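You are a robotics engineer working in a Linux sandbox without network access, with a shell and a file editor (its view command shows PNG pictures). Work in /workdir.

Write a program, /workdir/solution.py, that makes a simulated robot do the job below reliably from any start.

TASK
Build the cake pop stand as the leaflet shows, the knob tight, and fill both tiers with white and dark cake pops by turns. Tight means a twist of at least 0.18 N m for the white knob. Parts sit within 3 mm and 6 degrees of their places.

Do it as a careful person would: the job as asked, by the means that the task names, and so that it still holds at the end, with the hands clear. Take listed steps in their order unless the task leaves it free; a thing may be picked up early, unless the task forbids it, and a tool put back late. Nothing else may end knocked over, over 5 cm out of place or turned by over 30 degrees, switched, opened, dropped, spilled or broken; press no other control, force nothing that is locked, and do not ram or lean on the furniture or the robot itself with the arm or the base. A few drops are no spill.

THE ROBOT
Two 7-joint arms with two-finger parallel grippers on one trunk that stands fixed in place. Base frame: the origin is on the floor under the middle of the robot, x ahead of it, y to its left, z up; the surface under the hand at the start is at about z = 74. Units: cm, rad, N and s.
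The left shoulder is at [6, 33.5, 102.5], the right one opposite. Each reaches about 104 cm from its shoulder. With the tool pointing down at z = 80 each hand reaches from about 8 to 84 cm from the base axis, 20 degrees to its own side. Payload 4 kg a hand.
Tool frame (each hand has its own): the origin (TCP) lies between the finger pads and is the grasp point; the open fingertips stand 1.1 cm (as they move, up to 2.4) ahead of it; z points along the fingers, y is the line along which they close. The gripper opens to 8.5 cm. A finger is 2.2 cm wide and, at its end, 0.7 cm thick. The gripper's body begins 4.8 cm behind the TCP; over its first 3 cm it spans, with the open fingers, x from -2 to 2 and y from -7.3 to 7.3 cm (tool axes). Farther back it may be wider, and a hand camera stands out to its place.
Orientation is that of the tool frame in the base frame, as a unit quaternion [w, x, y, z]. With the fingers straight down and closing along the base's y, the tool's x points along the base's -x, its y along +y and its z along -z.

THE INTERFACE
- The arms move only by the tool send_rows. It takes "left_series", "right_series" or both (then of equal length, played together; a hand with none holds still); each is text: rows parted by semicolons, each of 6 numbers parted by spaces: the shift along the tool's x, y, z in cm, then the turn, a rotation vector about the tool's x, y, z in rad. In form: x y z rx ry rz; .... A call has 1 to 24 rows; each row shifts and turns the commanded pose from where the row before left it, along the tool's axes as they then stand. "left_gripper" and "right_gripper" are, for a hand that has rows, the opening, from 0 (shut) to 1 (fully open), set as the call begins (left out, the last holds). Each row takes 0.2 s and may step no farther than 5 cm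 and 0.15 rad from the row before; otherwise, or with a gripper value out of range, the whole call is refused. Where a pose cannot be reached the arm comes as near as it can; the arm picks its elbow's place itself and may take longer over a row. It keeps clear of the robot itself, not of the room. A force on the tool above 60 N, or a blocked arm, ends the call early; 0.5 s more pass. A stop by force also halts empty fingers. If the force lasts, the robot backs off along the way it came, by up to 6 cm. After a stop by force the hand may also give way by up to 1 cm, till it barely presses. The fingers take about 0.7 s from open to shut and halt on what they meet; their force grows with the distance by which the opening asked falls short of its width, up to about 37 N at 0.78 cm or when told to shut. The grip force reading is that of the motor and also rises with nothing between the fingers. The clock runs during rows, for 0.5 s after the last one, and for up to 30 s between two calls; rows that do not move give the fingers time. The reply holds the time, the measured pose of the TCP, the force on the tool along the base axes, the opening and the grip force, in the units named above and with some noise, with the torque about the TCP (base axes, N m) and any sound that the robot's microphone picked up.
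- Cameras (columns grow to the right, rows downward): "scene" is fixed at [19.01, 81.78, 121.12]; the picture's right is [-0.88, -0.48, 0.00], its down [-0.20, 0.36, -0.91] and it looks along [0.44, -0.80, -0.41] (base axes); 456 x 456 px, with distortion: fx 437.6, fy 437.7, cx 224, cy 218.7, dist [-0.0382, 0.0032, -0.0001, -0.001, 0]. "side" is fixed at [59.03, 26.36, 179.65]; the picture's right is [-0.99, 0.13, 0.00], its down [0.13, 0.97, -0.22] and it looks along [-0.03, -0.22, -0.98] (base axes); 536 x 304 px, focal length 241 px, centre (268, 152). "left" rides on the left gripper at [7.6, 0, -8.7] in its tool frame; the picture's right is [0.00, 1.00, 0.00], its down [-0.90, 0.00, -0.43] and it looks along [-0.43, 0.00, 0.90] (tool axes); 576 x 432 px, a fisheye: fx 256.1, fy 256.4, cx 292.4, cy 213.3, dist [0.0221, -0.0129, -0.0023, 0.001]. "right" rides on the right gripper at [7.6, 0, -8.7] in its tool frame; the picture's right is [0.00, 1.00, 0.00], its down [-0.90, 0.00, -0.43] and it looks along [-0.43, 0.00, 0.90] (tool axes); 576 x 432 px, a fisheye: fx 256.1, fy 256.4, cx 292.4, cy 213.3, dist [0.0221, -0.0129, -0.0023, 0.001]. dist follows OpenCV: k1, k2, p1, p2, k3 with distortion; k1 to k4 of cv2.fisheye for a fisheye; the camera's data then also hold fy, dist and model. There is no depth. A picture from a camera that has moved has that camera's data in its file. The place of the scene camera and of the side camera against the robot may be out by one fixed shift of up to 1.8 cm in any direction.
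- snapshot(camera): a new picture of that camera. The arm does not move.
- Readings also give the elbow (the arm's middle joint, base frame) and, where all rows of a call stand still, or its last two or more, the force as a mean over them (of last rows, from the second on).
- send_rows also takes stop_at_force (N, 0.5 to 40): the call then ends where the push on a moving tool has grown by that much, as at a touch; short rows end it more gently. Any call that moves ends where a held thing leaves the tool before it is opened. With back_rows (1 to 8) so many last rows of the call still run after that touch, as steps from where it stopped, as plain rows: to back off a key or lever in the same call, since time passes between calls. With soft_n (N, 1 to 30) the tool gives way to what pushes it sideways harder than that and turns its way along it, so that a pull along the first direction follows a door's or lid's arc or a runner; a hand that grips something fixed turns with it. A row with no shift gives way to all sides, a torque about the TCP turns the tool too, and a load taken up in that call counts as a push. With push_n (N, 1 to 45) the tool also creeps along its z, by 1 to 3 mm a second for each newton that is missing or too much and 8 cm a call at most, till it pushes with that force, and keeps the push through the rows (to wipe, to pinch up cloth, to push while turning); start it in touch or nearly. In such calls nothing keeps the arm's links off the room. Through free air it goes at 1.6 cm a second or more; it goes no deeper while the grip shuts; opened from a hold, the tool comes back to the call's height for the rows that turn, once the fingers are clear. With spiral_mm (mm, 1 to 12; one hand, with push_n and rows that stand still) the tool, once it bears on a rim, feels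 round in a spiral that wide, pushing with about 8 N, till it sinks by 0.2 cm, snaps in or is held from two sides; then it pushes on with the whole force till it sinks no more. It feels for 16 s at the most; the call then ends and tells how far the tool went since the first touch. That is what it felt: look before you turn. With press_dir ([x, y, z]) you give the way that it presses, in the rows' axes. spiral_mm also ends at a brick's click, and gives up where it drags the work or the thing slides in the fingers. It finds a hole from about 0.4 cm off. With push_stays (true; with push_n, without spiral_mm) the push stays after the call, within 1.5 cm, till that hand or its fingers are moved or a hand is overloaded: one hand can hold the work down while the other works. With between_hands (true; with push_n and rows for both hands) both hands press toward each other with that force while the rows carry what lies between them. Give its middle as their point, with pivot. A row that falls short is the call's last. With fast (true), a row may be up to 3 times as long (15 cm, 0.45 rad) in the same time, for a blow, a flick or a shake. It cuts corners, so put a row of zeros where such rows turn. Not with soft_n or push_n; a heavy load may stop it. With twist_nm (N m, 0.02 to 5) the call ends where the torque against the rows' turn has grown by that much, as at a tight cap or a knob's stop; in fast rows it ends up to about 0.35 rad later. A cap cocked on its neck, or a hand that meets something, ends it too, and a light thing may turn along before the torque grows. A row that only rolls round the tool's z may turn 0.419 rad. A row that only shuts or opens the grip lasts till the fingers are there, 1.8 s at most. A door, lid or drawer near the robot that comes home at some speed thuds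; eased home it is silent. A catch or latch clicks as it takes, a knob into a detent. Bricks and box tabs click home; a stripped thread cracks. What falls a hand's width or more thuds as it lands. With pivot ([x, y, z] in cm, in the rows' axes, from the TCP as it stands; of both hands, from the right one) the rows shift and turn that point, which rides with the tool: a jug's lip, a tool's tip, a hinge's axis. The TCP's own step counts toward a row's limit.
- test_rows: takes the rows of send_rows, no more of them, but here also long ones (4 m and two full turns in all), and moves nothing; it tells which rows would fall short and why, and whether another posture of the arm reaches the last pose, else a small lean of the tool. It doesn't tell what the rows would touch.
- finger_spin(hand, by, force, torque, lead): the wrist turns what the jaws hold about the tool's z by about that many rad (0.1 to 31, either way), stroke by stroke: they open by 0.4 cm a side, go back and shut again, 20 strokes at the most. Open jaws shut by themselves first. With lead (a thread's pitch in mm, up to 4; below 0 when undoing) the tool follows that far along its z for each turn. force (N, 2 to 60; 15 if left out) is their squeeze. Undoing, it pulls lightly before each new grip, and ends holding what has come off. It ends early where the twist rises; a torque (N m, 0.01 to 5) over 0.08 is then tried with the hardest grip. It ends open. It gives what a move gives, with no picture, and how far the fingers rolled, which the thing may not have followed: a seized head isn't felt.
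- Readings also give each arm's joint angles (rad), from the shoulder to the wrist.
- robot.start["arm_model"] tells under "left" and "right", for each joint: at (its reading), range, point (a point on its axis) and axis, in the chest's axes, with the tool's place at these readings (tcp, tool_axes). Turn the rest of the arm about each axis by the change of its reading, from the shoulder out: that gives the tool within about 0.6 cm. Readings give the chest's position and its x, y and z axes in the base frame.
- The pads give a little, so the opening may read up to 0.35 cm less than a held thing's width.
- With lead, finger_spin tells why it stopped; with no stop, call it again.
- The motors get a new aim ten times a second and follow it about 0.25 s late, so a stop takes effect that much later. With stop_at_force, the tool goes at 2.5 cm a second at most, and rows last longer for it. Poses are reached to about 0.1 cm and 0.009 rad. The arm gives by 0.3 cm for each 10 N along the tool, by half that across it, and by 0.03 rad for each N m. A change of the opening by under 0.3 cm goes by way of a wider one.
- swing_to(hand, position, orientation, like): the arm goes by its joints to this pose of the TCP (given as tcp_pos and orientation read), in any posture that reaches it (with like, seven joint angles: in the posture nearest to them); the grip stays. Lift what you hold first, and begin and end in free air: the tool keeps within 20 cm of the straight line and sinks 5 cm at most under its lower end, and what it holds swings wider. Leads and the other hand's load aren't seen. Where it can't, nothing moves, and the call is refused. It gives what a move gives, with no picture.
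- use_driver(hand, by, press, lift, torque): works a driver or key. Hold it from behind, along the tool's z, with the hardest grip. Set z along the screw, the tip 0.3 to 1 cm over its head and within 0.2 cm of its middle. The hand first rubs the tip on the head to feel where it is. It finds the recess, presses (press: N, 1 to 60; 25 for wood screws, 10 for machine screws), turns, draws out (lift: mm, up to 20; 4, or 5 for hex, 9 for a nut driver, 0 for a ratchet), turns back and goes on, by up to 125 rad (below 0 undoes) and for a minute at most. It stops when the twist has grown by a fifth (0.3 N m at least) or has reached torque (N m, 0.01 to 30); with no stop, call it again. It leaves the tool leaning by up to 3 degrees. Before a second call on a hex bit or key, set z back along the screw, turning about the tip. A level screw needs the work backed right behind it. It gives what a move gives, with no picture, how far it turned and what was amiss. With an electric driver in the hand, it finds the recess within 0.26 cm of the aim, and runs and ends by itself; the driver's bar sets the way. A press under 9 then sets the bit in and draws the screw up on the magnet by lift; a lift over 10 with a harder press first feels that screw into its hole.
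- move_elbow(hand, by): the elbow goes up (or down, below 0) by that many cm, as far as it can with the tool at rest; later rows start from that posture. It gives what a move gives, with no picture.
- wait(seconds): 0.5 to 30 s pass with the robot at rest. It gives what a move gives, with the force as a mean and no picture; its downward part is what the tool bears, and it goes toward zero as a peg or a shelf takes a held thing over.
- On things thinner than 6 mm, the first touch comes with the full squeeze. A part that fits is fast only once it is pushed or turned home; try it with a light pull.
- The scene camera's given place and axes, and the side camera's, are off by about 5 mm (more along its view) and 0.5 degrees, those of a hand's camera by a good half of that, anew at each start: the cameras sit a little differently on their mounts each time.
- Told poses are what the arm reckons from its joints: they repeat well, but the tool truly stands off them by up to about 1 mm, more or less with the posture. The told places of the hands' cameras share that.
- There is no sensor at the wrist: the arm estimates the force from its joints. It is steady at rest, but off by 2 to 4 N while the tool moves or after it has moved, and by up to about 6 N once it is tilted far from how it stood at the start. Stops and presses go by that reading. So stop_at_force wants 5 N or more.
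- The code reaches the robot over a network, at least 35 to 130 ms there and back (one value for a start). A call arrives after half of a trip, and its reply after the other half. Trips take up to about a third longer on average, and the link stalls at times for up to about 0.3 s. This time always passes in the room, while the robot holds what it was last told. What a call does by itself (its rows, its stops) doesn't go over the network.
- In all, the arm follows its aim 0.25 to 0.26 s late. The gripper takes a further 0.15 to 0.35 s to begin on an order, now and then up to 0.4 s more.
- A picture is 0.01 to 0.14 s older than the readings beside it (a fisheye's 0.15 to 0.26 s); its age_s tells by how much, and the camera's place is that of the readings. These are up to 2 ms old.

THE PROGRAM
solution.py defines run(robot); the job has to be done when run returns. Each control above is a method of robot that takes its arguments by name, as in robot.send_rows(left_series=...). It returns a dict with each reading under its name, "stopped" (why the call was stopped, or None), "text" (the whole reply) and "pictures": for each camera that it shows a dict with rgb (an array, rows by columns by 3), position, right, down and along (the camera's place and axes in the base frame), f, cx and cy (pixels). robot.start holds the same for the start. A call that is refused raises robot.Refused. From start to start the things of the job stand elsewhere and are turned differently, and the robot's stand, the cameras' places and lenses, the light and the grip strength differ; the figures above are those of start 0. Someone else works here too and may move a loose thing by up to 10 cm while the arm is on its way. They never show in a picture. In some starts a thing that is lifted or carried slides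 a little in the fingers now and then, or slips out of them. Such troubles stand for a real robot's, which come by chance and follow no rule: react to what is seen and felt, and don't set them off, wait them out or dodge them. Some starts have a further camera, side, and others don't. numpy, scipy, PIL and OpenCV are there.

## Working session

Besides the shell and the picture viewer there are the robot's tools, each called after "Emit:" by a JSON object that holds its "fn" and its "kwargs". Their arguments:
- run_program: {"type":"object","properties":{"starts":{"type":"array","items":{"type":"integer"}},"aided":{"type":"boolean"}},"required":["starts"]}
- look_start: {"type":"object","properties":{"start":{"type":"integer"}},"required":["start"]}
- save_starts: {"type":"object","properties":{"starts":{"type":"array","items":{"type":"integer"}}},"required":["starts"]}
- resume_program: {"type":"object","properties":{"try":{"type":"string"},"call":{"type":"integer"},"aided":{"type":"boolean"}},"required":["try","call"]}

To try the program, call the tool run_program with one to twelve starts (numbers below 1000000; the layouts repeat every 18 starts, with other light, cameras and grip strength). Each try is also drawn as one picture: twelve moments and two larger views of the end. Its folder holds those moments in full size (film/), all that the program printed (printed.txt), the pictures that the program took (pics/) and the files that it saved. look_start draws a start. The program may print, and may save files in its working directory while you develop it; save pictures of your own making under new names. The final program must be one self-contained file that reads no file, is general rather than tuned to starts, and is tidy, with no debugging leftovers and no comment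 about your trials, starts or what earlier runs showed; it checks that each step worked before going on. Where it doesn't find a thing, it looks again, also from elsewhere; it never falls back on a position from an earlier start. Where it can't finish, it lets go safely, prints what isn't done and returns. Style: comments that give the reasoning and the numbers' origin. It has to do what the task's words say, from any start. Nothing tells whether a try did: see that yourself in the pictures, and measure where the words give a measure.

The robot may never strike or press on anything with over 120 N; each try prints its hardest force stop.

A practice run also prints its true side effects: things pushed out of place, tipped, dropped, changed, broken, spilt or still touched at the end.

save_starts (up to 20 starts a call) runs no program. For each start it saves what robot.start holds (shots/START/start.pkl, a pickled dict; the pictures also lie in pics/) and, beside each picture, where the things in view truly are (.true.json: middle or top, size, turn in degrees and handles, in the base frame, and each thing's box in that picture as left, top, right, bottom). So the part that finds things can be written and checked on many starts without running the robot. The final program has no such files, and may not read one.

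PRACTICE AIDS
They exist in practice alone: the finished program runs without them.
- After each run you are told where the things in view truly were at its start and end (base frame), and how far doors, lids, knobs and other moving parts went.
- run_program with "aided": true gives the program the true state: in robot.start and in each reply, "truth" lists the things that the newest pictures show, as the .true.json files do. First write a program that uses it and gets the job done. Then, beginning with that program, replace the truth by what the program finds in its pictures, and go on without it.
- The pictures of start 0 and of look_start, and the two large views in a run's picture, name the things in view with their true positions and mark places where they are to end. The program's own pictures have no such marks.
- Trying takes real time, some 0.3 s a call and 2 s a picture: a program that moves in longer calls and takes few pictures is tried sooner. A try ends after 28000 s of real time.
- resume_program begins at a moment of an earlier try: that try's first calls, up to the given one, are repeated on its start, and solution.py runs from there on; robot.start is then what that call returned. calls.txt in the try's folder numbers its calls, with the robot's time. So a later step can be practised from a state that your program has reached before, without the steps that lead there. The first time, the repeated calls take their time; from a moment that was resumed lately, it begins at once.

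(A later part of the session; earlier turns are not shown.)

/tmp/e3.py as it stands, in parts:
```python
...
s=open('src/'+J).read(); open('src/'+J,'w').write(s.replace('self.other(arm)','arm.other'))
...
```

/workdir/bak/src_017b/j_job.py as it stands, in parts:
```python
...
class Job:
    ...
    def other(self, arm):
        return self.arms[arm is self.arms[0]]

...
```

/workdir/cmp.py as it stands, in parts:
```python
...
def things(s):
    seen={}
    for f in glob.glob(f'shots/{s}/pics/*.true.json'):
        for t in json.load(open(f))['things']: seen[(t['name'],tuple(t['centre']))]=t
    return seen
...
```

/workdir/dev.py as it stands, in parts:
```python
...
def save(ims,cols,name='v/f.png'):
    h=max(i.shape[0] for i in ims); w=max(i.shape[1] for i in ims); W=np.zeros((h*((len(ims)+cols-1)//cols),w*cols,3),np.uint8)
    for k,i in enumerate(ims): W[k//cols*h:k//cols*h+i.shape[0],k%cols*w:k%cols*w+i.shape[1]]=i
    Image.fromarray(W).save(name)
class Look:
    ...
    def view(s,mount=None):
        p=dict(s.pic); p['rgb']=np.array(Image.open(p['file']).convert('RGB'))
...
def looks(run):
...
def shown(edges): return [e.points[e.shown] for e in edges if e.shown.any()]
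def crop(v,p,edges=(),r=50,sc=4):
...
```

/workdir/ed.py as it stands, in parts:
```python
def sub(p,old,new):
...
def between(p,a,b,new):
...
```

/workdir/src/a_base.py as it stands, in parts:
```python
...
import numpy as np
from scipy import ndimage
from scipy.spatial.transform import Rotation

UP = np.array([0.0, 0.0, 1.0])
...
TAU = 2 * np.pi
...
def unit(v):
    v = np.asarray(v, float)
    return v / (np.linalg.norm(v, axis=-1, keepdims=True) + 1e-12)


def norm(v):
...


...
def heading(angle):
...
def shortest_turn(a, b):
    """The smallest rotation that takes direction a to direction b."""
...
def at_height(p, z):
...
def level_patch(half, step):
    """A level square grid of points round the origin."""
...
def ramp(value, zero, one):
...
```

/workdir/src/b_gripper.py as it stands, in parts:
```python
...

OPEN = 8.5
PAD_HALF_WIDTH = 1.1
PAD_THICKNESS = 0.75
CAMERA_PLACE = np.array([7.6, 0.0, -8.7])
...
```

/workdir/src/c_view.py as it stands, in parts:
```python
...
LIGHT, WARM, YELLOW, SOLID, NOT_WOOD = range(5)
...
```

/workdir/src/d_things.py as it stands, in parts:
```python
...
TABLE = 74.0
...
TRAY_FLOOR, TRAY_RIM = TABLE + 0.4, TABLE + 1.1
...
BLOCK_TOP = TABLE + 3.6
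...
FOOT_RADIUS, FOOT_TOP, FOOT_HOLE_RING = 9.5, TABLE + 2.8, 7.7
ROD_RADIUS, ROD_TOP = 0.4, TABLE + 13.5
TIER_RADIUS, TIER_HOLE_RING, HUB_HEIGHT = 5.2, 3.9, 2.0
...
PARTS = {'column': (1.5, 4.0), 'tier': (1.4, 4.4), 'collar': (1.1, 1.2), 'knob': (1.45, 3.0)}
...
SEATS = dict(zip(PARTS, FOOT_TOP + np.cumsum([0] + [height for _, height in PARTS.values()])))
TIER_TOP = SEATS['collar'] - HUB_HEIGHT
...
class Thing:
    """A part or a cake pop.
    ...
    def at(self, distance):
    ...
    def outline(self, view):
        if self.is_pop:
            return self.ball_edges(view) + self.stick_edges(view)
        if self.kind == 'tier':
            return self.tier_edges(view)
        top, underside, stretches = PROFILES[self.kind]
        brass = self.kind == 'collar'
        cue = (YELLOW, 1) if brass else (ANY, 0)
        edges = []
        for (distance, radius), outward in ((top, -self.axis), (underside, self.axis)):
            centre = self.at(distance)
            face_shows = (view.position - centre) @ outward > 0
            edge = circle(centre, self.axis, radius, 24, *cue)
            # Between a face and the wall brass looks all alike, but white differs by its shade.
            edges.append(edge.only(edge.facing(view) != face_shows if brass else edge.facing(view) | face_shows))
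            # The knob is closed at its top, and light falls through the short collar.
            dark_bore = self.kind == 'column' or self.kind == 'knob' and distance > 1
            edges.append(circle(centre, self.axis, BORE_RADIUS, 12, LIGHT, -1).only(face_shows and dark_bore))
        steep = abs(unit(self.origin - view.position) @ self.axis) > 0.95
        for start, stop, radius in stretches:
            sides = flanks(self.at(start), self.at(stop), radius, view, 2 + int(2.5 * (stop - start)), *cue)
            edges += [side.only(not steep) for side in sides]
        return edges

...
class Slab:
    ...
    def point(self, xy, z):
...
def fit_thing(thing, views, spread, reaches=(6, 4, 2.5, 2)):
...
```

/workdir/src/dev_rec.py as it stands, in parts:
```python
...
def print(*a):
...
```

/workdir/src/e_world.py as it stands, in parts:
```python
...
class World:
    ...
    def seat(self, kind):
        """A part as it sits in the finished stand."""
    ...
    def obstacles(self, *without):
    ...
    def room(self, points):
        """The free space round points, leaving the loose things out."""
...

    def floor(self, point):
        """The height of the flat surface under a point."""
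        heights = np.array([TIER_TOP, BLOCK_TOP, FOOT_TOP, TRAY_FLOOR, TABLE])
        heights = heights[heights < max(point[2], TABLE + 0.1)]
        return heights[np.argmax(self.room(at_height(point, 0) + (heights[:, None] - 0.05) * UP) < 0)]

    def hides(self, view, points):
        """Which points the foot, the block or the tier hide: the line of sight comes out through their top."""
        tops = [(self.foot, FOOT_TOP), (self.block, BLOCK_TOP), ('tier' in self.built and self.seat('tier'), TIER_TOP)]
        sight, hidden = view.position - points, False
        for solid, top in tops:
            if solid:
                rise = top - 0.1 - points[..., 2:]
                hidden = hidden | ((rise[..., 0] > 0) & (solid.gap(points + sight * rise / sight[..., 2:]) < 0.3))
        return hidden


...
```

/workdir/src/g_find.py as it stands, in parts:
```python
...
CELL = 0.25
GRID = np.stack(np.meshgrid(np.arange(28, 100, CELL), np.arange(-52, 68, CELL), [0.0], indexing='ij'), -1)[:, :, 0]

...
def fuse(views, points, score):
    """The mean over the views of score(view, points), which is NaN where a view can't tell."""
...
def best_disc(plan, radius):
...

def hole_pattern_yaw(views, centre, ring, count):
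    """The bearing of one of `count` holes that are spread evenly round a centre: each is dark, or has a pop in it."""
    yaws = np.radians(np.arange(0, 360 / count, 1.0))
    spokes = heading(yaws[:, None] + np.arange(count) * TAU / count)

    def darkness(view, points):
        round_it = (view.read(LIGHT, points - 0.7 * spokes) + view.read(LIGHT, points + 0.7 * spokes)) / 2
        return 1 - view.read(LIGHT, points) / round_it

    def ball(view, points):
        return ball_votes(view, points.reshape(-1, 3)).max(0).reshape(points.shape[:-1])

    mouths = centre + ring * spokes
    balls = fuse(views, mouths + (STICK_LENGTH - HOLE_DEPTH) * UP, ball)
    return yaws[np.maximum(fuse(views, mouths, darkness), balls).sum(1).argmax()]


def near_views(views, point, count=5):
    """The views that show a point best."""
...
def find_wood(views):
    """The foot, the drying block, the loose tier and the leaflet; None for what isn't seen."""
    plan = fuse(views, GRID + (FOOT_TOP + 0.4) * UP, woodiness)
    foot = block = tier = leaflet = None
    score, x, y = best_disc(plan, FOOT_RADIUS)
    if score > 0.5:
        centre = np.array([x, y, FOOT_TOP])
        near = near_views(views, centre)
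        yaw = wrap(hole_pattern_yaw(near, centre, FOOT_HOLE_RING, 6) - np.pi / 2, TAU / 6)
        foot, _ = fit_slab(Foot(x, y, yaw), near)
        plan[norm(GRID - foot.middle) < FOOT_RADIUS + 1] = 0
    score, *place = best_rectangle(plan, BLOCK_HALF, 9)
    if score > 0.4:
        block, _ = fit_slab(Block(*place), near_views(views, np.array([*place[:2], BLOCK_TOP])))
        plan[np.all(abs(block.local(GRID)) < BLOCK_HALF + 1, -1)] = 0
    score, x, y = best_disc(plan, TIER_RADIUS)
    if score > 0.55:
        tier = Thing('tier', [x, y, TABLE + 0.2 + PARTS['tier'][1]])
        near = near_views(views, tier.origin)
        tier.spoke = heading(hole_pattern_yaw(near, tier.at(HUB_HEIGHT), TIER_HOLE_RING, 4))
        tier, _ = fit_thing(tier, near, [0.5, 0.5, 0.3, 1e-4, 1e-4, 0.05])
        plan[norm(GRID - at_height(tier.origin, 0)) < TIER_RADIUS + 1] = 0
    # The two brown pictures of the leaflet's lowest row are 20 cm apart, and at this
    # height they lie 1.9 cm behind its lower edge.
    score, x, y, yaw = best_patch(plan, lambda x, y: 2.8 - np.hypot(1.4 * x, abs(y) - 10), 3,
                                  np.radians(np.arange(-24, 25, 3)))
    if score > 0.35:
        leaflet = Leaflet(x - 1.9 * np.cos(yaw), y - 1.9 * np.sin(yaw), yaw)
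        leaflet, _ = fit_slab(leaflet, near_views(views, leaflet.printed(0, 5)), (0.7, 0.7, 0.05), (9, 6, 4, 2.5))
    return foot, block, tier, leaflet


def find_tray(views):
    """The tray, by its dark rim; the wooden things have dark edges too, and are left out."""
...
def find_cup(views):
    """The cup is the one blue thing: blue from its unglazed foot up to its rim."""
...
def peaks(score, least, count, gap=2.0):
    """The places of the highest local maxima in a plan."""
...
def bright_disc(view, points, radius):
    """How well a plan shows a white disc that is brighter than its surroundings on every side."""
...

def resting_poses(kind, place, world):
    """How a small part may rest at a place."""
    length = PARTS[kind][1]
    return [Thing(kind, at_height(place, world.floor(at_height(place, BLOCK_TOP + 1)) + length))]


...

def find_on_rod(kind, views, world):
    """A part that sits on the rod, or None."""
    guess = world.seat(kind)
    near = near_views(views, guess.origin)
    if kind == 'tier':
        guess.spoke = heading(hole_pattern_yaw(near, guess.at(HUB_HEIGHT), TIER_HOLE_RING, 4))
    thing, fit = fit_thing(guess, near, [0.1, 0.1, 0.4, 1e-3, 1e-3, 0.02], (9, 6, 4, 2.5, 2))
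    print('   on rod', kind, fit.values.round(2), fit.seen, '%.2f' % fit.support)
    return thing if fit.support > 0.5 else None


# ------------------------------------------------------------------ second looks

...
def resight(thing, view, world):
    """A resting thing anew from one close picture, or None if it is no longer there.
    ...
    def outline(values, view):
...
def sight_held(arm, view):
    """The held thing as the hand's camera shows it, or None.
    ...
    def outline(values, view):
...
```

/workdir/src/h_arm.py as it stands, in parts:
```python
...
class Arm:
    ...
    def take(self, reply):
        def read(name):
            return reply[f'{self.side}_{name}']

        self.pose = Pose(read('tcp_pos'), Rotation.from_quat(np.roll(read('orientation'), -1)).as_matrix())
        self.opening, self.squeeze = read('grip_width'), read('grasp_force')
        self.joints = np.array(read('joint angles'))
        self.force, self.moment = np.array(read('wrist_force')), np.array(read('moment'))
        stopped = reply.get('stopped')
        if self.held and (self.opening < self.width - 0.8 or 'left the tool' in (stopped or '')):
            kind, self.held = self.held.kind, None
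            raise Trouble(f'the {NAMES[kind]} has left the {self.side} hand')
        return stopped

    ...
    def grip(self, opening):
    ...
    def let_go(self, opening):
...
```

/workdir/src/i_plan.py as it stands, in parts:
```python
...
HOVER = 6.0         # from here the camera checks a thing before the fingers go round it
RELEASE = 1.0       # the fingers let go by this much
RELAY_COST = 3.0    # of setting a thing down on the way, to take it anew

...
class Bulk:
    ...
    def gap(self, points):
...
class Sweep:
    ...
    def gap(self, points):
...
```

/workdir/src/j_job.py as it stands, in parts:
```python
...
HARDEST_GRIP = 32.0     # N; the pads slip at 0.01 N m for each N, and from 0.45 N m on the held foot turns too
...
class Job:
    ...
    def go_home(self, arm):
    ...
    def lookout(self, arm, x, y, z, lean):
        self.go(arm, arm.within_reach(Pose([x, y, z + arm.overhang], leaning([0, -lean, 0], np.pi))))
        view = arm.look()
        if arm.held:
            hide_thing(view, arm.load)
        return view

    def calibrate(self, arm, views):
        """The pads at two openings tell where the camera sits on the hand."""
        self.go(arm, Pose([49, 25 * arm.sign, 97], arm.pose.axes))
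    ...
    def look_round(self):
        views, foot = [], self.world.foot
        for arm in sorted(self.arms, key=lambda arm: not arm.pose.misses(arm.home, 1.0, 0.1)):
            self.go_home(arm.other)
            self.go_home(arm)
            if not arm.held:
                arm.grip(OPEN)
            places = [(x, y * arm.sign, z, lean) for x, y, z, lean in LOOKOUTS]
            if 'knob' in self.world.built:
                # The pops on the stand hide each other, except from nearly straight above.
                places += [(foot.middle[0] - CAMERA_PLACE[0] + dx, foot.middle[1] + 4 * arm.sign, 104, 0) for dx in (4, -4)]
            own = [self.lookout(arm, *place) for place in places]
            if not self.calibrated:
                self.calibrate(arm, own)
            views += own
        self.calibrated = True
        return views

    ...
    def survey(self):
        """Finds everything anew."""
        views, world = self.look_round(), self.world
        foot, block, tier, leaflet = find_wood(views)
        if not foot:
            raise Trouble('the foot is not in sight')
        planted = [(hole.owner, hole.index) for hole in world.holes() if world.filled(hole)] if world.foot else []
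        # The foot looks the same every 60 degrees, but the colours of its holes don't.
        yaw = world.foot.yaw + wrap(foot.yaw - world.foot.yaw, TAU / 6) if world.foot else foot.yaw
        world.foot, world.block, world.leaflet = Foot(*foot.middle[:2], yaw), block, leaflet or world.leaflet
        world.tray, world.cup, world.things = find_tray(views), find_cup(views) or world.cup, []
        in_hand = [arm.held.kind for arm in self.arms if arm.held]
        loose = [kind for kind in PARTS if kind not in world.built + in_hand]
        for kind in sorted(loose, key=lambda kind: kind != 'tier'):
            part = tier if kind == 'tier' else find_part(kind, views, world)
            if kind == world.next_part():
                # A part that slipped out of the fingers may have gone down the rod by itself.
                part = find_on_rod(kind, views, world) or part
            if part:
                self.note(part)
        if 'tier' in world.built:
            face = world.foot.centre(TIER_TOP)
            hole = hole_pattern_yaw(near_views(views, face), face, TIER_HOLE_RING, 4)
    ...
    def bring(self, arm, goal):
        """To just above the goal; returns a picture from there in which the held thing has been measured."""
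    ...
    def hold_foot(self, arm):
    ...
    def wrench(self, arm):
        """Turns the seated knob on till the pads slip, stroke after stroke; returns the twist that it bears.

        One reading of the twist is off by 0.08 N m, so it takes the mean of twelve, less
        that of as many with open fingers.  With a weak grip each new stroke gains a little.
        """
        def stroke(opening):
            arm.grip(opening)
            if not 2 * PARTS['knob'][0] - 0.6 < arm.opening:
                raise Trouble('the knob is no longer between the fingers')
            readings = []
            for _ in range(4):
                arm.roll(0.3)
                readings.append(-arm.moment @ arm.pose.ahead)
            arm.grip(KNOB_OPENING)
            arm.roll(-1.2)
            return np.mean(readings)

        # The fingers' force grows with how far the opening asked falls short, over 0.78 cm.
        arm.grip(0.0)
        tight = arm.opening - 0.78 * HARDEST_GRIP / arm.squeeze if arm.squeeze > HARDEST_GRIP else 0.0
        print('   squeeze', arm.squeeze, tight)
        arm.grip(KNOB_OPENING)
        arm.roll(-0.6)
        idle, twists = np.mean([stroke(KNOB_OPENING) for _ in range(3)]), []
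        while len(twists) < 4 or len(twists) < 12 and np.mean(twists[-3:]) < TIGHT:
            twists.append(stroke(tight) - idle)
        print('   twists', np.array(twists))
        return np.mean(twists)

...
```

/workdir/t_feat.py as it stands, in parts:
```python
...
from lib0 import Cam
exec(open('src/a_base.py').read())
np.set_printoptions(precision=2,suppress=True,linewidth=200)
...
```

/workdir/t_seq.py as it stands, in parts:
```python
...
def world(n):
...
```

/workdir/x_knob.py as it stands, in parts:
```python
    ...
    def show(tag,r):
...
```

View /workdir/v/f.png

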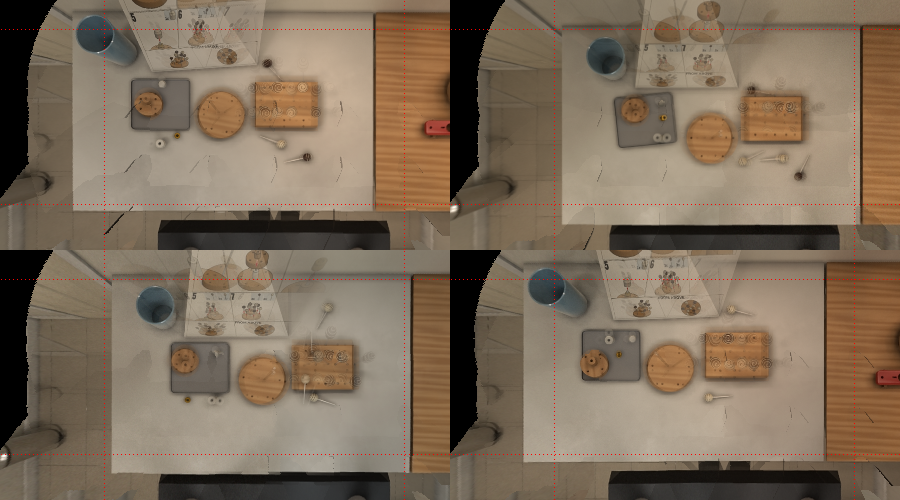

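```bash
cd /workdir && cat t_mock.py; cat t_all.py; cat ed.py
```

```text
"""Job logic with perfect sight and a kinematic robot."""
from dev import *
import dev, builtins, traceback
G=dev.__dict__
class Mock:
    class Refused(Exception): pass
    def __init__(s):
        s.p={'left':Pose([42,17,108.],DOWN),'right':Pose([49,-22,105.],DOWN)}; s.o={'left':8.5,'right':8.5}; s.t=0; s.job=None; s.start=s.reply(); s.worst=0
    def reply(s,**k):
        r=dict(stopped=None,text='',t=s.t)
        for h,p in s.p.items():
            r.update({h+'_tcp_pos':p.tcp.copy(),h+'_orientation':np.roll(Rotation.from_matrix(p.axes).as_quat(),1),h+'_grip_width':s.o[h],h+"_joint angles":EASY_JOINTS,h+'_wrist_force':[0,0,0],h+'_moment':[0,0,0],h+'_grasp_force':30})
        r.update(k); return r
    def swing_to(s,hand,position,orientation,like):
        s.p[hand]=Pose(position,Rotation.from_quat(np.roll(orientation,-1)).as_matrix()); s.t+=7; return s.reply()
    def finger_spin(s,hand,by,**k):
        s.t+=50; return s.reply(**{'fingers rolled':12,'stopped':'tight'})
    def send_rows(s,**k):
        for h in s.p:
            if h+'_series' not in k: continue
            rows=np.array([[float(x) for x in r.split()] for r in k[h+'_series'].split(';')]); assert len(rows)<=24 and norm(rows[:,:3]).max()<=5 and norm(rows[:,3:5]).max()<=.15 and abs(rows[:,5]).max()<=.419
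            s.t+=.7+.2*len(rows); arm=s.job.arms[h=='right']
            for r in rows:
                p=s.p[h]; pv=np.array(k.get('pivot',[0,0,0.])); R=turn(r[3:]); s.p[h]=Pose(p.tcp+p.axes@(r[:3]+pv-R@pv),p.axes@R)
                w,ro,be,tw=arm.posture(s.p[h]); 
                if norm(w-arm.shoulder)>72 or abs(tw)>2.95 or be>2.0 or abs(ro)>2.5: s.bad.add('%s st%.0f r%.1f b%.1f t%.1f'%(h[0],norm(w-arm.shoulder),ro,be,tw))
            if h+'_gripper' in k:
                g=k[h+'_gripper']; assert 0<=g<=1; s.o[h]=g*8.5 if g else s.width.get(h,0)
        return s.reply(stopped='torque' if 'twist_nm' in k else None)
class V:
    def __init__(s,arm): s.position=arm.pose.to_room(CAMERA_PLACE[None])[0]
def load_world(n,W):
    sl,th=pickle.load(open('v/world%d.pkl'%n,'rb'))
    W.foot,W.block,W.tray,W.leaflet,W.cup=[None if v is None else c(*v) for c,v in zip((Foot,Block,Tray,Leaflet,Cup),sl)]; W.things=[Thing(*t) for t in th]
def survey(s):
    s.look_round()
    if not s.world.foot: load_world(s.n,s.world); s.prepare(s.world)
    s.surveyed=True
_reach,_feel=Job.reach,Arm.feel
def reach(s,m): s.robot.width={m.arm.side:m.width}; return _reach(s,m)
def sink(s,arm,floor,slack): arm.follow([arm.pose.shifted((floor-arm.load.end[2])*UP)],.4); return 0
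Job.survey,Job.reach,Job.sink,Job.calibrate=survey,reach,sink,lambda *a:0
Arm.look=lambda s:V(s); Arm.feel=lambda s,p,f,pace=.4:pace==.15 or _feel(s,p,f,pace) or f==6
Job.wrench=lambda *a:.35
G.update(resight=lambda t,v,w:Thing(t.kind,t.origin,t.axis,t.spoke),sight_held=lambda a,v:a.load,sight_stick=lambda p,v,w:p,sight_slab=lambda s,v,w:s,sight_hole=lambda h,v:h.mouth,hide_thing=lambda *a:0)
def mock(n,prepare=lambda w:0,verbose=False):
    out=[]; G['print']=lambda *a:out.append(' '.join(map(str,a)))
    r=Mock(); r.bad=set(); r.width={}; j=r.job=Job(r); j.n=n; j.prepare=prepare; t0=time.time()
    try: j.work(); j.finish()
    except Exception: out.append(traceback.format_exc())
    mv=[o for o in out if ' -> ' in o]
    print(n,'moves',len(mv),'t %.0f cpu %.0f'%(r.t,time.time()-t0),[o for o in out if o[0]!=' ' and ' -> ' not in o],sorted(r.bad)[::max(1,len(r.bad)//3)],flush=True)
    if verbose: print('\n'.join(o for o in out if o[0]!=' '))
if __name__=='__main__':
    for n in sys.argv[1:]:
        if n!='v': mock(int(n),verbose='v' in sys.argv)
from t_pops import *
def survey_world(V):
    W=World(); W.foot,W.block,tier,W.leaflet=find_wood(V); W.tray=find_tray(V); W.cup=find_cup(V); W.things=[tier]
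    for k in ('column','collar','knob'): W.things+=filter(None,[find_part(k,V,W)])
    W.things+=find_pops(V,W); return W
for run in SURVEYS[int(sys.argv[1])::2]:
    V,T=survey_views(run); W=survey_world(V); o=run[-2:]+' %.0f'%(np.degrees(W.foot.yaw)-named(T,'round')[0]['yaw'])
    for t in W.things:
        if not t.is_pop: o+=' | %s %s'%(t.kind,(t.at(t.length/2)-named(T,t.kind)[0]['centre'])[:2])
    print(o,'rod' if find_on_rod('column',V,W) else ''); report(run,[t for t in W.things if t.is_pop],T)
    pickle.dump([[s and s.values for s in (W.foot,W.block,W.tray,W.leaflet,W.cup)],[(t.kind,t.origin,t.axis,t.spoke) for t in W.things]],open('v/world%d.pkl'%(int(run[9:])%18),'wb'))
def sub(p,old,new):
    p='src/'+p; s=open(p).read(); assert s.count(old)==1,(p,s.count(old),old); open(p,'w').write(s.replace(old,new))
def between(p,a,b,new):
    p='src/'+p; s=open(p).read(); i=s.index(a); j=s.index(b,i) if b else len(s); open(p,'w').write(s[:i]+new+s[j:])
```

```bash
cd /workdir && cat > /tmp/e2.py <<'EOF'
from ed import *
sub('a_base.py','from scipy import ndimage\n','from scipy import ndimage, optimize\n')
between('e_world.py','    def floor(self, point):','    def hides(', '''    def floor(self, points):
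        """The height of the flat surface under each point."""
        floor = np.full(points.shape[:-1], TABLE)
        for height in (TRAY_FLOOR, TRAY_RIM, FOOT_TOP, BLOCK_TOP, SEATS['tier'], TIER_TOP):
            floor[(height < points[..., 2]) & (self.room(points * [1, 1, 0] + (height - 0.05) * UP) < 0)] = height
        return floor

    def bed(self, place, radius):
        """Where a round, flat underside comes to rest: its middle lies as low as the floor lets it.

        Returns the middle and the way up from it.
        """
        offsets = level_patch(radius, radius / 12).reshape(-1, 3)
        offsets = offsets[norm(offsets) < radius]
        floor = self.floor(at_height(place, ROD_TOP) + offsets)
        *slope, height = optimize.linprog(UP, -(offsets + UP), -floor, bounds=(None, None)).x
        return at_height(place, height), unit(UP - [*slope, 0])

''')
sub('g_find.py',"np.arange(28, 100, CELL), np.arange(-52, 68, CELL)","np.arange(20, 100, CELL), np.arange(-54, 82, CELL)")
sub('g_find.py','''def hole_pattern_yaw(views, centre, ring, count):''','''def hole_pattern_yaw(views, centre, ring, count, up=UP):''')
sub('g_find.py','''    spokes = heading(yaws[:, None] + np.arange(count) * TAU / count)
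''','''    spokes = heading(yaws[:, None] + np.arange(count) * TAU / count) @ shortest_turn(UP, up).T
''')
sub('g_find.py','''    """The foot, the drying block, the loose tier and the leaflet; None for what isn't seen."""''','''    """The foot, the drying block and the leaflet; None for what isn't seen."""''')
sub('g_find.py',"    foot = block = tier = leaflet = None\n","    foot = block = leaflet = None\n")
between('g_find.py',"        tier = Thing('tier', [x, y, TABLE + 0.2","    # The two brown pictures","        plan[norm(GRID - [x, y, 0]) < TIER_RADIUS + 1] = 0\n")
sub('g_find.py',"    return foot, block, tier, leaflet\n","    return foot, block, leaflet\n")
between('g_find.py','def resting_poses(','def find_on_rod(','''def tier_at(middle, up, views):
    """The tier with the middle of its underside there, turned as its holes show."""
    tier = Thing('tier', middle + PARTS['tier'][1] * up, -up)
    yaw = hole_pattern_yaw(views, tier.at(HUB_HEIGHT), TIER_HOLE_RING, 4, up)
    return Thing('tier', tier.origin, -up, shortest_turn(UP, up) @ heading(yaw))


def best_of(fits):
    return max(fits, key=lambda pair: pair[1].support * ramp(pair[1].seen, 10, 30))


def find_tier(views, world):
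    """The loose tier, or None.  After a fall it may lean on the tray's rim, the foot or the column."""
    plan = fuse(views, GRID + (FOOT_TOP + 0.4) * UP, woodiness)
    # Over other wood the plan tells nothing, but some of the tier always stands out beyond it.
    plan[world.room(GRID + (FOOT_TOP - 0.3) * UP) < 0.3] = 0.5
    place = np.array([*best_disc(plan, TIER_RADIUS)[1:], TABLE + 2.0])
    near = near_views(views, place)
    if not near:
        return None
    tier, fit = fit_thing(tier_at(at_height(place, TABLE + 0.2), UP, near), near, [0.5, 0.5, 0.3, 1e-4, 1e-4, 0.05])
    print('   tier', place, tier.origin, fit.seen, '%.2f' % fit.support)
    if fit.support < 0.6:
        guesses = [tier_at(*world.bed(place + shift, TIER_RADIUS), near) for shift in level_patch(1, 1).reshape(-1, 3)]
        tier, fit = best_of([(tier, fit)] + [fit_thing(guess, near, [0.6] * 3 + [0.1] * 3, (9, 6, 4, 2.5, 2)) for guess in guesses])
        print('   tilted tier', tier.origin, tier.axis, fit.seen, '%.2f' % fit.support)
    return tier if fit.support > 0.4 else None


def resting_poses(kind, place):
    """How a small part may rest on a flat place: on an end, or on its side."""
    radius, length = PARTS[kind]
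    # Only the knob's two ends differ.  The others count as pointing away from the robot.
    axes = np.vstack([-UP, heading(np.radians(np.arange(-75, 90, 30)))])
    return [Thing(kind, place + (length / 2 if axis[2] else radius) * UP - length / 2 * axis, axis)
            for axis in ([*axes, *-axes] if kind == 'knob' else axes)]


def find_part(kind, views, world):
    """The column, the collar or the knob; None if it isn't seen."""
    radius, length = PARTS[kind]

    def likeness(view, points):
        if kind == 'collar':
            return ndimage.gaussian_filter(ramp(view.read(YELLOW, points), 0.2, 0.45), 3, truncate=2)
        return bright_disc(view, points, radius - 0.25 * (kind == 'knob'))

    def is_free(thing):
        return all(other.gap(thing.at(length / 2)) > 0.45 for other in world.obstacles()[1:])

    # Its highest face shows best, and that is about as high whether it stands or lies.
    faces = GRID + (world.floor(GRID + ROD_TOP * UP)[..., None] + length / 2 + radius) * UP
    found = []
    for place in peaks(fuse(views, faces, likeness) * (world.room(faces) > 0), 0.2, 4):
        place = at_height(place, world.floor(place + ROD_TOP * UP))
        middle = place + radius * UP
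        near = near_views([view for view in views if not world.hides(view, middle)], middle)
        if near:
            thing, fit = best_of(fit_thing(guess, near, [0.4, 0.4, 1e-3, 1e-3, 1e-3, 0.25])
                                 for guess in resting_poses(kind, place))
            # It may also lean on something.
            leaning_thing, free_fit = fit_thing(thing, near, [0.3, 0.3, 0.4, 0.2, 0.2, 0.2])
            print('   part', kind, thing.at(length / 2), thing.axis, fit.seen, '%.2f' % fit.support, leaning_thing.at(length / 2), leaning_thing.axis, '%.2f' % free_fit.support)
            found.append((leaning_thing, free_fit) if free_fit.support > fit.support + 0.15 else (thing, fit))
    # The column passes for the knob with a support of up to 0.5, but is found first.
    found = [(thing, fit) for thing, fit in found if fit.support > 0.5 and is_free(thing)]
    return best_of(found)[0] if found else None


''')
between('g_find.py',"    guess = world.seat(kind)\n","    thing, fit = fit_thing(guess, near, [0.1","""    guess = world.seat(kind)
    near = near_views(views, guess.origin)
    if kind == 'tier':
        guess = tier_at(guess.end, UP, near)
""")
sub('g_find.py',"    return thing if fit.support > 0.5 else None\n\n\n# ---","    # The hub and the collar under it pass for the knob with a support of up to 0.47.\n    return thing if fit.support > 0.57 else None\n\n\n# ---")
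sub('j_job.py',"foot, block, tier, leaflet = find_wood(views)","foot, block, leaflet = find_wood(views)")
sub('j_job.py',"part = tier if kind == 'tier' else find_part(kind, views, world)","part = find_tier(views, world) if kind == 'tier' else find_part(kind, views, world)")
sub('h_arm.py',"""            kind, self.held = self.held.kind, None
            raise""","""            # The fingers may have shut on something else, such as the rod, and would carry it off.
            kind = self.held.kind
            self.let_go(self.width + RELEASE)
            raise""")
sub('i_plan.py',"RELEASE = 1.0       # the fingers let go by this much\n","")
sub('b_gripper.py',"OPEN = 8.5\n","OPEN = 8.5\nRELEASE = 1.0       # the fingers let go by this much\n")
sub('j_job.py',"""        self.go_home(arm)
        self.hold_foot(helper)
""","""        if arm.held:
            self.bring(arm, self.world.seat('knob'))
        else:
            self.go_home(arm)
        self.hold_foot(helper)
""")
sub('j_job.py',"""        # The fingers' force grows with how far the opening asked falls short, over 0.78 cm.
        arm.grip(0.0)
        tight = arm.opening - 0.78 * HARDEST_GRIP""","""        # The fingers' force grows with how far the opening asked falls short of the one read, over 1.1 cm.
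        arm.grip(0.0)
        tight = arm.opening - 1.1 * HARDEST_GRIP""")
EOF
PYTHONPATH=. python3 /tmp/e2.py && sed -i 's/W.foot,W.block,tier,W.leaflet=find_wood(V); W.tray=find_tray(V); W.cup=find_cup(V); W.things=\[tier\]/W.foot,W.block,W.leaflet=find_wood(V); W.tray=find_tray(V); W.cup=find_cup(V); W.things=[find_tier(V,W)]/' t_all.py && cat > t_sv.py <<'EOF'
"""Re-run the part finders on every recorded survey in which parts were loose."""
from dev import *
import dev
def surveys(run):
    L=looks(run); out=[]; cur=[]
    for l in L+[None]:
        if l and l.caller.startswith(('lookout','calibrate')):
            if l.caller.startswith('lookout'): cur.append(l)
        elif cur:
            out+= [cur[i:i+12] for i in range(0,len(cur),12)] if 'knob' not in cur[0].world.built else []; cur=[]
    return L,out
def views_of_survey(L,S):
    mounts={l.d['side']:l.d['mount'] for l in L[:max(S[-1].i,20)+1]}
    return [l.view(mounts[l.d['side']]) for l in S]
def world_of(V,S):
    W=World(); W.foot,W.block,W.leaflet=find_wood(V); W.tray=find_tray(V); W.cup=find_cup(V); W.built=list(S[0].world.built); return W
if __name__=='__main__':
    verbose='v' in sys.argv; out=[]
    if not verbose: dev.__dict__['print']=lambda *a:out.append(a)
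    for run in [a for a in sys.argv[1:] if a!='v']:
        L,SS=surveys(run)
        for S in SS:
            t0=time.time(); V=views_of_survey(L,S); W=world_of(V,S); o='%s@%d'%(run[:3]+run[9:],S[0].i); T={}
            for l in S:
                for t in l.truth or []: T[t['name']]=t
            for k in ('tier','column','collar','knob'):
                if k in W.built: continue
                out.clear(); t=find_tier(V,W) if k=='tier' else find_part(k,V,W)
                if t: W.things.append(t)
                tr=[x for n,x in T.items() if k in n]
                sup=[a[-1] for a in out] if k=='tier' else [a[5]+'/'+a[-1] for a in out[:2]]
                o+=' | %s %s %s %s'%(k[:3]+k[-1],None if not t else (t.at(t.length/2)-(tr[0]['centre'] if tr else 0)).round(1),'' if not t or t.upright else t.axis,' '.join(sup))
            sys.stdout.write(o+' %.0fs\n'%(time.time()-t0)); sys.stdout.flush()
EOF
export OMP_NUM_THREADS=1; (python3 t_sv.py 019_start{76,77,78,79,83} > /tmp/a.txt 2>&1 &  python3 t_sv.py 019_start{80,81,82,84,85,86,87} > /tmp/b.txt 2>&1; wait); cat /tmp/a.txt /tmp/b.txt | cut -c1-250
```

```text
01976@0 | tier [70.  44.9 76.5]  0.98 | coln [67.  34.2 76.4]  0.91/0.90 0.41/0.43 | colr [59.1 37.5 75. ]  0.91/0.87 | knob [75.9 32.8 75.9]  0.76/0.73 0.54/0.52 18s
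01977@0 | tier [65.4 35.9 76.5]  0.94 | coln [49.7 23.7 76. ]  0.75/0.74 0.31/0.48 | colr [49.9 34.9 74.6]  0.67/0.76 | knob [68.4 22.9 75.9]  0.70/0.70 0.51/0.59 20s
01977@25 | tier None  0.13 0.21 | colr [49.9 34.9 74.6]  0.79/0.88 | knob [68.4 22.9 75.9]  0.92/0.92 0.26/0.28 18s
01978@0 | tier [67.9 30.1 76.7]  0.94 | coln [54.2 24.2 76. ]  0.80/0.79 0.35/0.48 | colr [63.  21.6 75.5] [ 0.95 -0.32 -0.  ] 0.78/0.84 | knob [73.5 21.8 75.9]  0.81/0.81 0.34/0.35 20s
01979@0 | tier [67.4 49.3 76.5]  0.99 | coln [51.8 44.7 76. ]  0.95/0.94 0.48/0.51 | colr [55.  38.5 74.6]  0.91/0.97 | knob [75.5 44.2 75.9]  0.84/0.85 0.41/0.47 18s
01979@18 | tier [67.4 49.2 76.6]  1.00 | coln None  0.48/0.50 0.97/0.96 | colr [55.  38.5 74.6]  0.90/0.94 | knob [75.5 44.2 75.9]  0.83/0.87 0.25/0.34 17s
01979@36 | tier None  0.10 0.25 | colr [55.  38.6 74.6]  0.92/0.97 | knob [75.5 44.2 75.9]  0.84/0.84 0.26/0.25 15s
01979@53 | knob [75.5 44.2 75.9]  0.83/0.85 0.32/0.33 10s
01983@0 | tier [66.3 40.  76.6]  0.99 | coln [61.1 29.1 76.4]  0.91/0.91 0.36/0.34 | colr [67.  30.1 75. ]  0.99/1.00 | knob [72.8 31.2 75.9]  0.75/0.75 0.42/0.51 19s
01983@27 | colr [66.9 30.4 75. ]  0.99/0.99 | knob [72.8 31.1 75.9]  0.86/0.85 0.47/0.43 14s
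01983@46 | knob [61.8 54.3 75.4] [-0.69  0.72 -0.  ] 0.87/0.82 0.38/0.42 11s
01983@60 | knob [61.6 54.3 75.4] [-0.71  0.7  -0.  ] 0.90/0.81 0.39/0.38 12s
01980@0 | tier [63.7 51.1 76.5]  0.96 | coln [73.8 45.2 76.4]  0.92/0.92 0.42/0.44 | colr [67.9 42.  75. ]  0.89/0.84 | knob [74.2 36.9 75.9]  0.73/0.76 0.57/0.53 17s
01981@0 | tier [67.6 44.5 76.7]  0.97 | coln [45.8 28.6 76. ]  0.32/0.51 0.85/0.85 | colr [75.6 40.3 75. ]  0.75/0.82 | knob [73.6 33.3 75.9]  0.80/0.79 0.53/0.46 18s
01981@16 | tier [67.5 44.5 76.7]  0.98 | coln [45.8 28.6 76. ]  0.79/0.84 0.34/0.48 | colr [75.5 40.2 75. ]  0.71/0.73 | knob [73.6 33.3 75.9]  0.74/0.71 0.52/0.47 19s
01981@33 | tier [67.5 44.5 76.7]  0.98 | coln [54.3 30.2 76. ]  0.83/0.83 0.31/0.33 | colr [75.6 40.2 75. ] [-0.08 -0.38 -0.92] 0.67/0.84 | knob [73.6 33.3 75.9]  0.71/0.69 0.37/0.35 19s
01981@56 | tier None  0.14 0.23 | colr [75.6 40.3 75. ]  0.76/0.82 | knob [73.6 33.3 75.9]  0.68/0.68 0.49/0.46 16s
01982@0 | tier [61.7 49.  76.5]  0.99 | coln [53.  46.6 76.4]  0.87/0.88 0.42/0.40 | colr [75.2 49.1 74.4]  0.76/0.92 | knob [64.8 38.6 75.9]  0.87/0.88 0.44/0.48 17s
01984@0 | tier [58.9 46.1 76.5]  0.98 | coln [69.9 36.6 76.4]  0.75/0.75 0.46/0.43 | colr [68.6 43.7 75. ]  0.71/0.71 | knob [75.1 40.4 75.5]  0.73/0.71 0.51/0.50 17s
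01985@0 | tier [66.  52.3 76.4]  0.94 | coln [44.8 35.8 76. ]  0.88/0.89 0.42/0.48 | colr [63.2 40.4 75. ]  0.98/0.98 | knob [74.4 40.6 75.9]  0.79/0.85 0.45/0.49 18s
01986@0 | tier [65.7 36.2 76.5]  0.99 | coln [54.4 25.3 76.4]  0.82/0.82 0.40/0.47 | colr [62.4 25.  75. ]  0.89/0.91 | knob [68.3 25.7 75.9]  0.67/0.78 0.46/0.46 20s
01986@32 | knob [36.3 24.2 75.4] [-0.96 -0.28 -0.  ] 0.79/0.79 0.45/0.42 13s
01986@46 | knob [36.1 23.9 75.4] [-0.96 -0.28 -0.  ] 0.70/0.77 0.42/0.48 13s
01986@59 | knob [36.1 24.  75.4] [-0.97 -0.25 -0.  ] 0.75/0.78 0.43/0.41 13s
01987@0 | tier [59.9 30.1 76.6]  0.99 | coln [48.3 28.5 76. ]  0.89/0.90 0.38/0.43 | colr [40.3 16.8 74.6]  0.80/0.81 | knob [67.7 18.3 75.9]  0.93/0.93 0.24/0.22 19s
```

```bash
cd /workdir && cat > t_a.py <<'EOF'
from t_sv import *
ims=[]
for run,k,p in (('019_start78',0,[63.2,21.6,75.0]),('019_start81',2,[75.4,39.9,75.0]),('019_start82',0,[75.2,49,74.6]),('019_start77',0,[49.7,34.9,74.6])):
    L,SS=surveys(run); V=views_of_survey(L,SS[k]); p=np.array(p); near=near_views(V,p)
    res=[fit_thing(g,near,[0.4,0.4,1e-3,1e-3,1e-3,0.25]) for g in resting_poses('collar',p-.6*UP)]
    print([('%.2f'%f.support,f.seen) for t,f in res])
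    t=res[0][0]
    for v in near: ims.append(crop(v,p,shown(t.outline(v)),r=20,sc=7))
save(ims,5)
EOF
python3 t_a.py
```

```text
[('0.78', 136), ('0.78', 134), ('0.77', 134), ('0.79', 135), ('0.72', 134), ('0.67', 137), ('0.77', 139)]
[('0.69', 144), ('0.47', 150), ('0.41', 150), ('0.54', 150), ('0.43', 150), ('0.43', 150), ('0.53', 150)]
[('0.74', 120), ('0.55', 119), ('0.56', 120), ('0.52', 120), ('0.45', 120), ('0.46', 120), ('0.50', 120)]
[('0.66', 138), ('0.47', 150), ('0.42', 148), ('0.50', 150), ('0.48', 151), ('0.45', 150), ('0.43', 150)]
```

View /workdir/v/f.png

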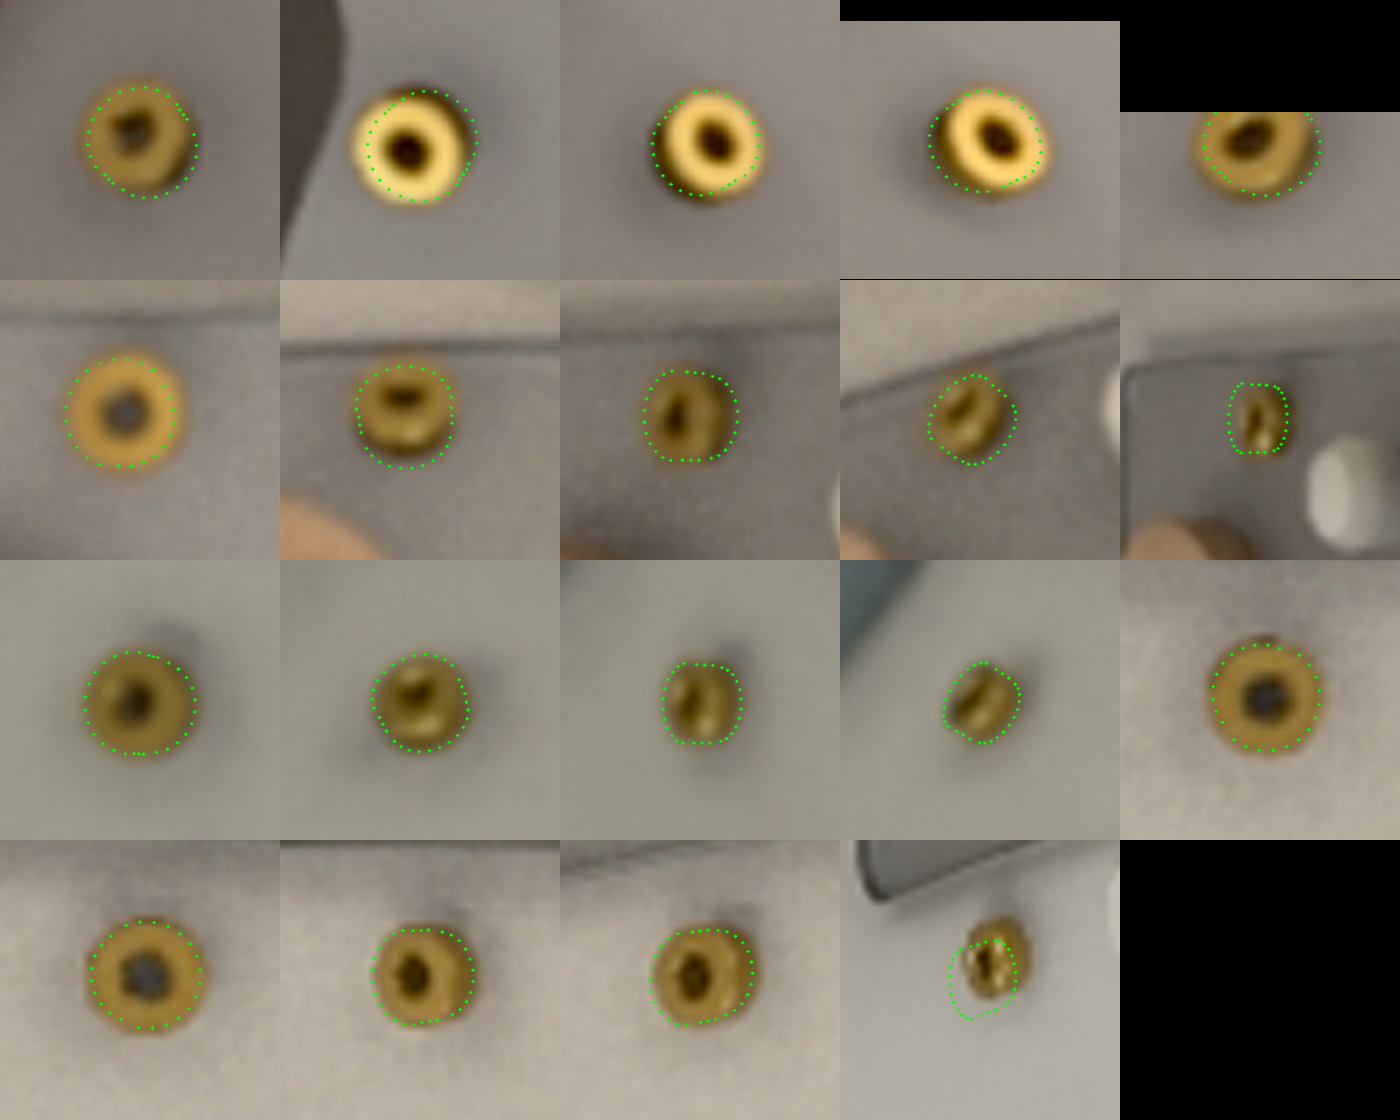

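```bash
cd /workdir && cat > t_a.py <<'EOF'
from t_sv import *
import dev
out=[]; dev.__dict__['print']=lambda *a:out.append(a)
P=lambda *a:sys.stdout.write(' '.join(map(str,a))+'\n')
for run,k,p in (('019_start78',0,[63.2,21.6,75.0]),('019_start81',2,[75.4,39.9,75.0]),('019_start82',0,[75.2,49,74.6]),('019_start77',0,[49.7,34.9,74.6]),('019_start84',0,[68.5,43.6,75.0]),('019_start87',0,[40.4,16.8,74.6])):
    L,SS=surveys(run); V=views_of_survey(L,SS[k]); p=np.array(p); near=near_views(V,p)
    res=[fit_thing(g,near,[0.4,0.4,1e-3,1e-3,1e-3,0.25]) for g in resting_poses('collar',p-.6*UP)]
    P([('%.2f'%f.support) for t,f in res], '%.2f'%fit_thing(res[0][0],near,[.3,.3,.4,.2,.2,.2])[1].support)
for s in (76,77,78,80,81,82,84,85,87):
    L=looks('019_start%d'%s); o=''
    for l in L:
        out.clear()
        if l.arm.held and l.arm.held.kind=='collar' and l.caller.startswith('look_at'): sight_held(l.arm,l.view()); o+=' H%s %s %s'%(out[0][2][:2],out[0][4],out[0][5][:4])
        elif 'thing' in l.about and l.about['thing'].kind=='collar' and l.caller.startswith(('reach','release')): resight(l.about['thing'],l.view(),l.world); o+=' R%s %s'%(out[0][2][:2],out[0][4])
    P(s,o)
EOF
export OMP_NUM_THREADS=1; python3 t_a.py > /tmp/a.txt; cat > /tmp/e3.py <<'EOF'
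from ed import *
sub('d_things.py',"""        edges = []
        for (distance, radius), outward""","""        steep = abs(unit(self.origin - view.position) @ self.axis) > 0.95
        edges = []
        for (distance, radius), outward""")
sub('d_things.py',"""            # The knob is closed at its top, and light falls through the short collar.
            dark_bore = self.kind == 'column' or self.kind == 'knob' and distance > 1
""","""            # The knob is closed at its top, and a steep view goes right through the short collar.
            dark_bore = not steep if brass else self.kind == 'column' or distance > 1
""")
sub('d_things.py',"""        steep = abs(unit(self.origin - view.position) @ self.axis) > 0.95
        for start, stop""","""        for start, stop""")
EOF
PYTHONPATH=. python3 /tmp/e3.py;  python3 t_a.py > /tmp/b.txt; cat /tmp/a.txt /tmp/b.txt
```

```text
['0.78', '0.78', '0.77', '0.79', '0.72', '0.67', '0.77'] 0.87
['0.69', '0.47', '0.41', '0.54', '0.43', '0.43', '0.53'] 0.84
['0.74', '0.55', '0.56', '0.52', '0.45', '0.46', '0.50'] 0.93
['0.66', '0.47', '0.42', '0.50', '0.48', '0.45', '0.43'] 0.76
['0.71', '0.54', '0.53', '0.59', '0.57', '0.61', '0.60'] 0.71
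['0.80', '0.63', '0.64', '0.72', '0.75', '0.60', '0.58'] 0.81
76  R[-0.06 -0.01] 1.00 R[ 0.13 -0.02] 0.63 H[-0.01  0.01] 15 1.00 H[-0.01  0.01] 15 1.00 R[-0.01 -0.05] 0.84
77  R[-0.07 -0.05] 0.77 R[-0.02 -0.  ] 0.87 H[-0.03  0.01] 15 1.00 H[-0.02  0.  ] 15 1.00 R[-0.08 -0.05] 0.60
78  R[-0.11  0.19] 0.83 R[ 0.04 -0.04] 0.67 H[0.02 0.02] 16 0.94 H[-0.  0.] 16 1.00 R[-0.04  0.  ] 0.87
80  R[-0.06  0.05] 0.81 R[ 0.01 -0.09] 0.81 H[-0.01  0.03] 14 1.00 H[-0.01  0.01] 14 1.00 R[-0.01 -0.03] 0.80
81  R[-0.07 -0.19] 1.00 R[-0.07 -0.01] 1.00 H[-0.    0.01] 16 0.62 H[ 0.   -0.02] 16 0.62 R[ 0.08 -0.06] 1.00
82  R[-0.02 -0.01] 1.00 R[-0.03 -0.01] 0.96 H[ 0.01 -0.01] 14 0.93 H[0.01 0.  ] 14 0.71 R[0.03 0.02] 1.00
84  R[-0.18  0.03] 0.77 R[0.01 0.03] 0.74 H[0.02 0.06] 15 1.00 H[-0.01  0.01] 15 0.93 R[-0.05  0.07] 0.57
85  R[ 0.05 -0.02] 1.00 R[ 0.02 -0.01] 0.90 H[0.02 0.04] 14 1.00 H[-0.   -0.01] 14 1.00 R[0.01 0.04] 0.90
87  R[-0.   -0.03] 0.83 R[-0.02  0.01] 0.93 H[ 0.01 -0.  ] 15 1.00 H[ 0.01 -0.  ] 15 1.00 R[-0.1  0. ] 0.87
['0.86', '0.55', '0.56', '0.55', '0.50', '0.47', '0.54'] 0.93
['0.64', '0.42', '0.38', '0.46', '0.40', '0.39', '0.44'] 0.70
['0.69', '0.41', '0.43', '0.43', '0.41', '0.38', '0.38'] 0.71
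['0.68', '0.48', '0.39', '0.43', '0.45', '0.39', '0.40'] 0.75
['0.76', '0.48', '0.47', '0.46', '0.44', '0.45', '0.48'] 0.74
['0.82', '0.52', '0.56', '0.56', '0.54', '0.51', '0.47'] 0.84
76  R[-0.05 -0.01] 0.88 R[0.09 0.  ] 0.81 H[-0.01  0.01] 27 0.78 H[-0.01  0.01] 27 0.78 R[-0.   -0.06] 0.91
77  R[-0.06 -0.03] 0.86 R[-0.02  0.01] 0.88 H[-0.03  0.01] 27 1.00 H[-0.02  0.01] 27 1.00 R[-0.05 -0.01] 0.60
78  R[-0.08  0.12] 0.88 R[ 0.04 -0.12] 0.90 H[0.02 0.02] 28 0.57 H[-0.  0.] 28 0.61 R[-0.04  0.01] 0.74
80  R[-0.03 -0.02] 0.88 R[ 0.01 -0.09] 0.88 H[0.   0.03] 26 0.85 H[-0.01  0.01] 26 0.85 R[-0.01 -0.02] 0.81
81  R[-0.07 -0.19] 1.00 R[-0.07 -0.01] 1.00 H[0.   0.01] 28 0.40 H[ 0.   -0.01] 28 0.42 R[ 0.08 -0.06] 1.00
82  R[-0.02 -0.01] 1.00 R[-0.03 -0.01] 0.96 H[ 0.01 -0.01] 26 0.57 H[0.01 0.01] 26 0.46 R[0.03 0.02] 1.00
84  R[-0.17  0.02] 0.79 R[ 0.02 -0.01] 0.88 H[0.03 0.07] 27 0.96 H[-0.01  0.02] 27 0.96 R[-0.02  0.01] 0.79
85  R[ 0.09 -0.02] 0.90 R[ 0.02 -0.01] 0.93 H[0.02 0.04] 26 0.62 H[-0.01 -0.01] 26 0.61 R[0.01 0.04] 0.79
87  R[-0.   -0.02] 0.88 R[-0.01  0.01] 0.93 H[0.01 0.  ] 27 0.63 H[ 0.01 -0.  ] 27 0.74 R[-0.11  0.01] 0.71
```

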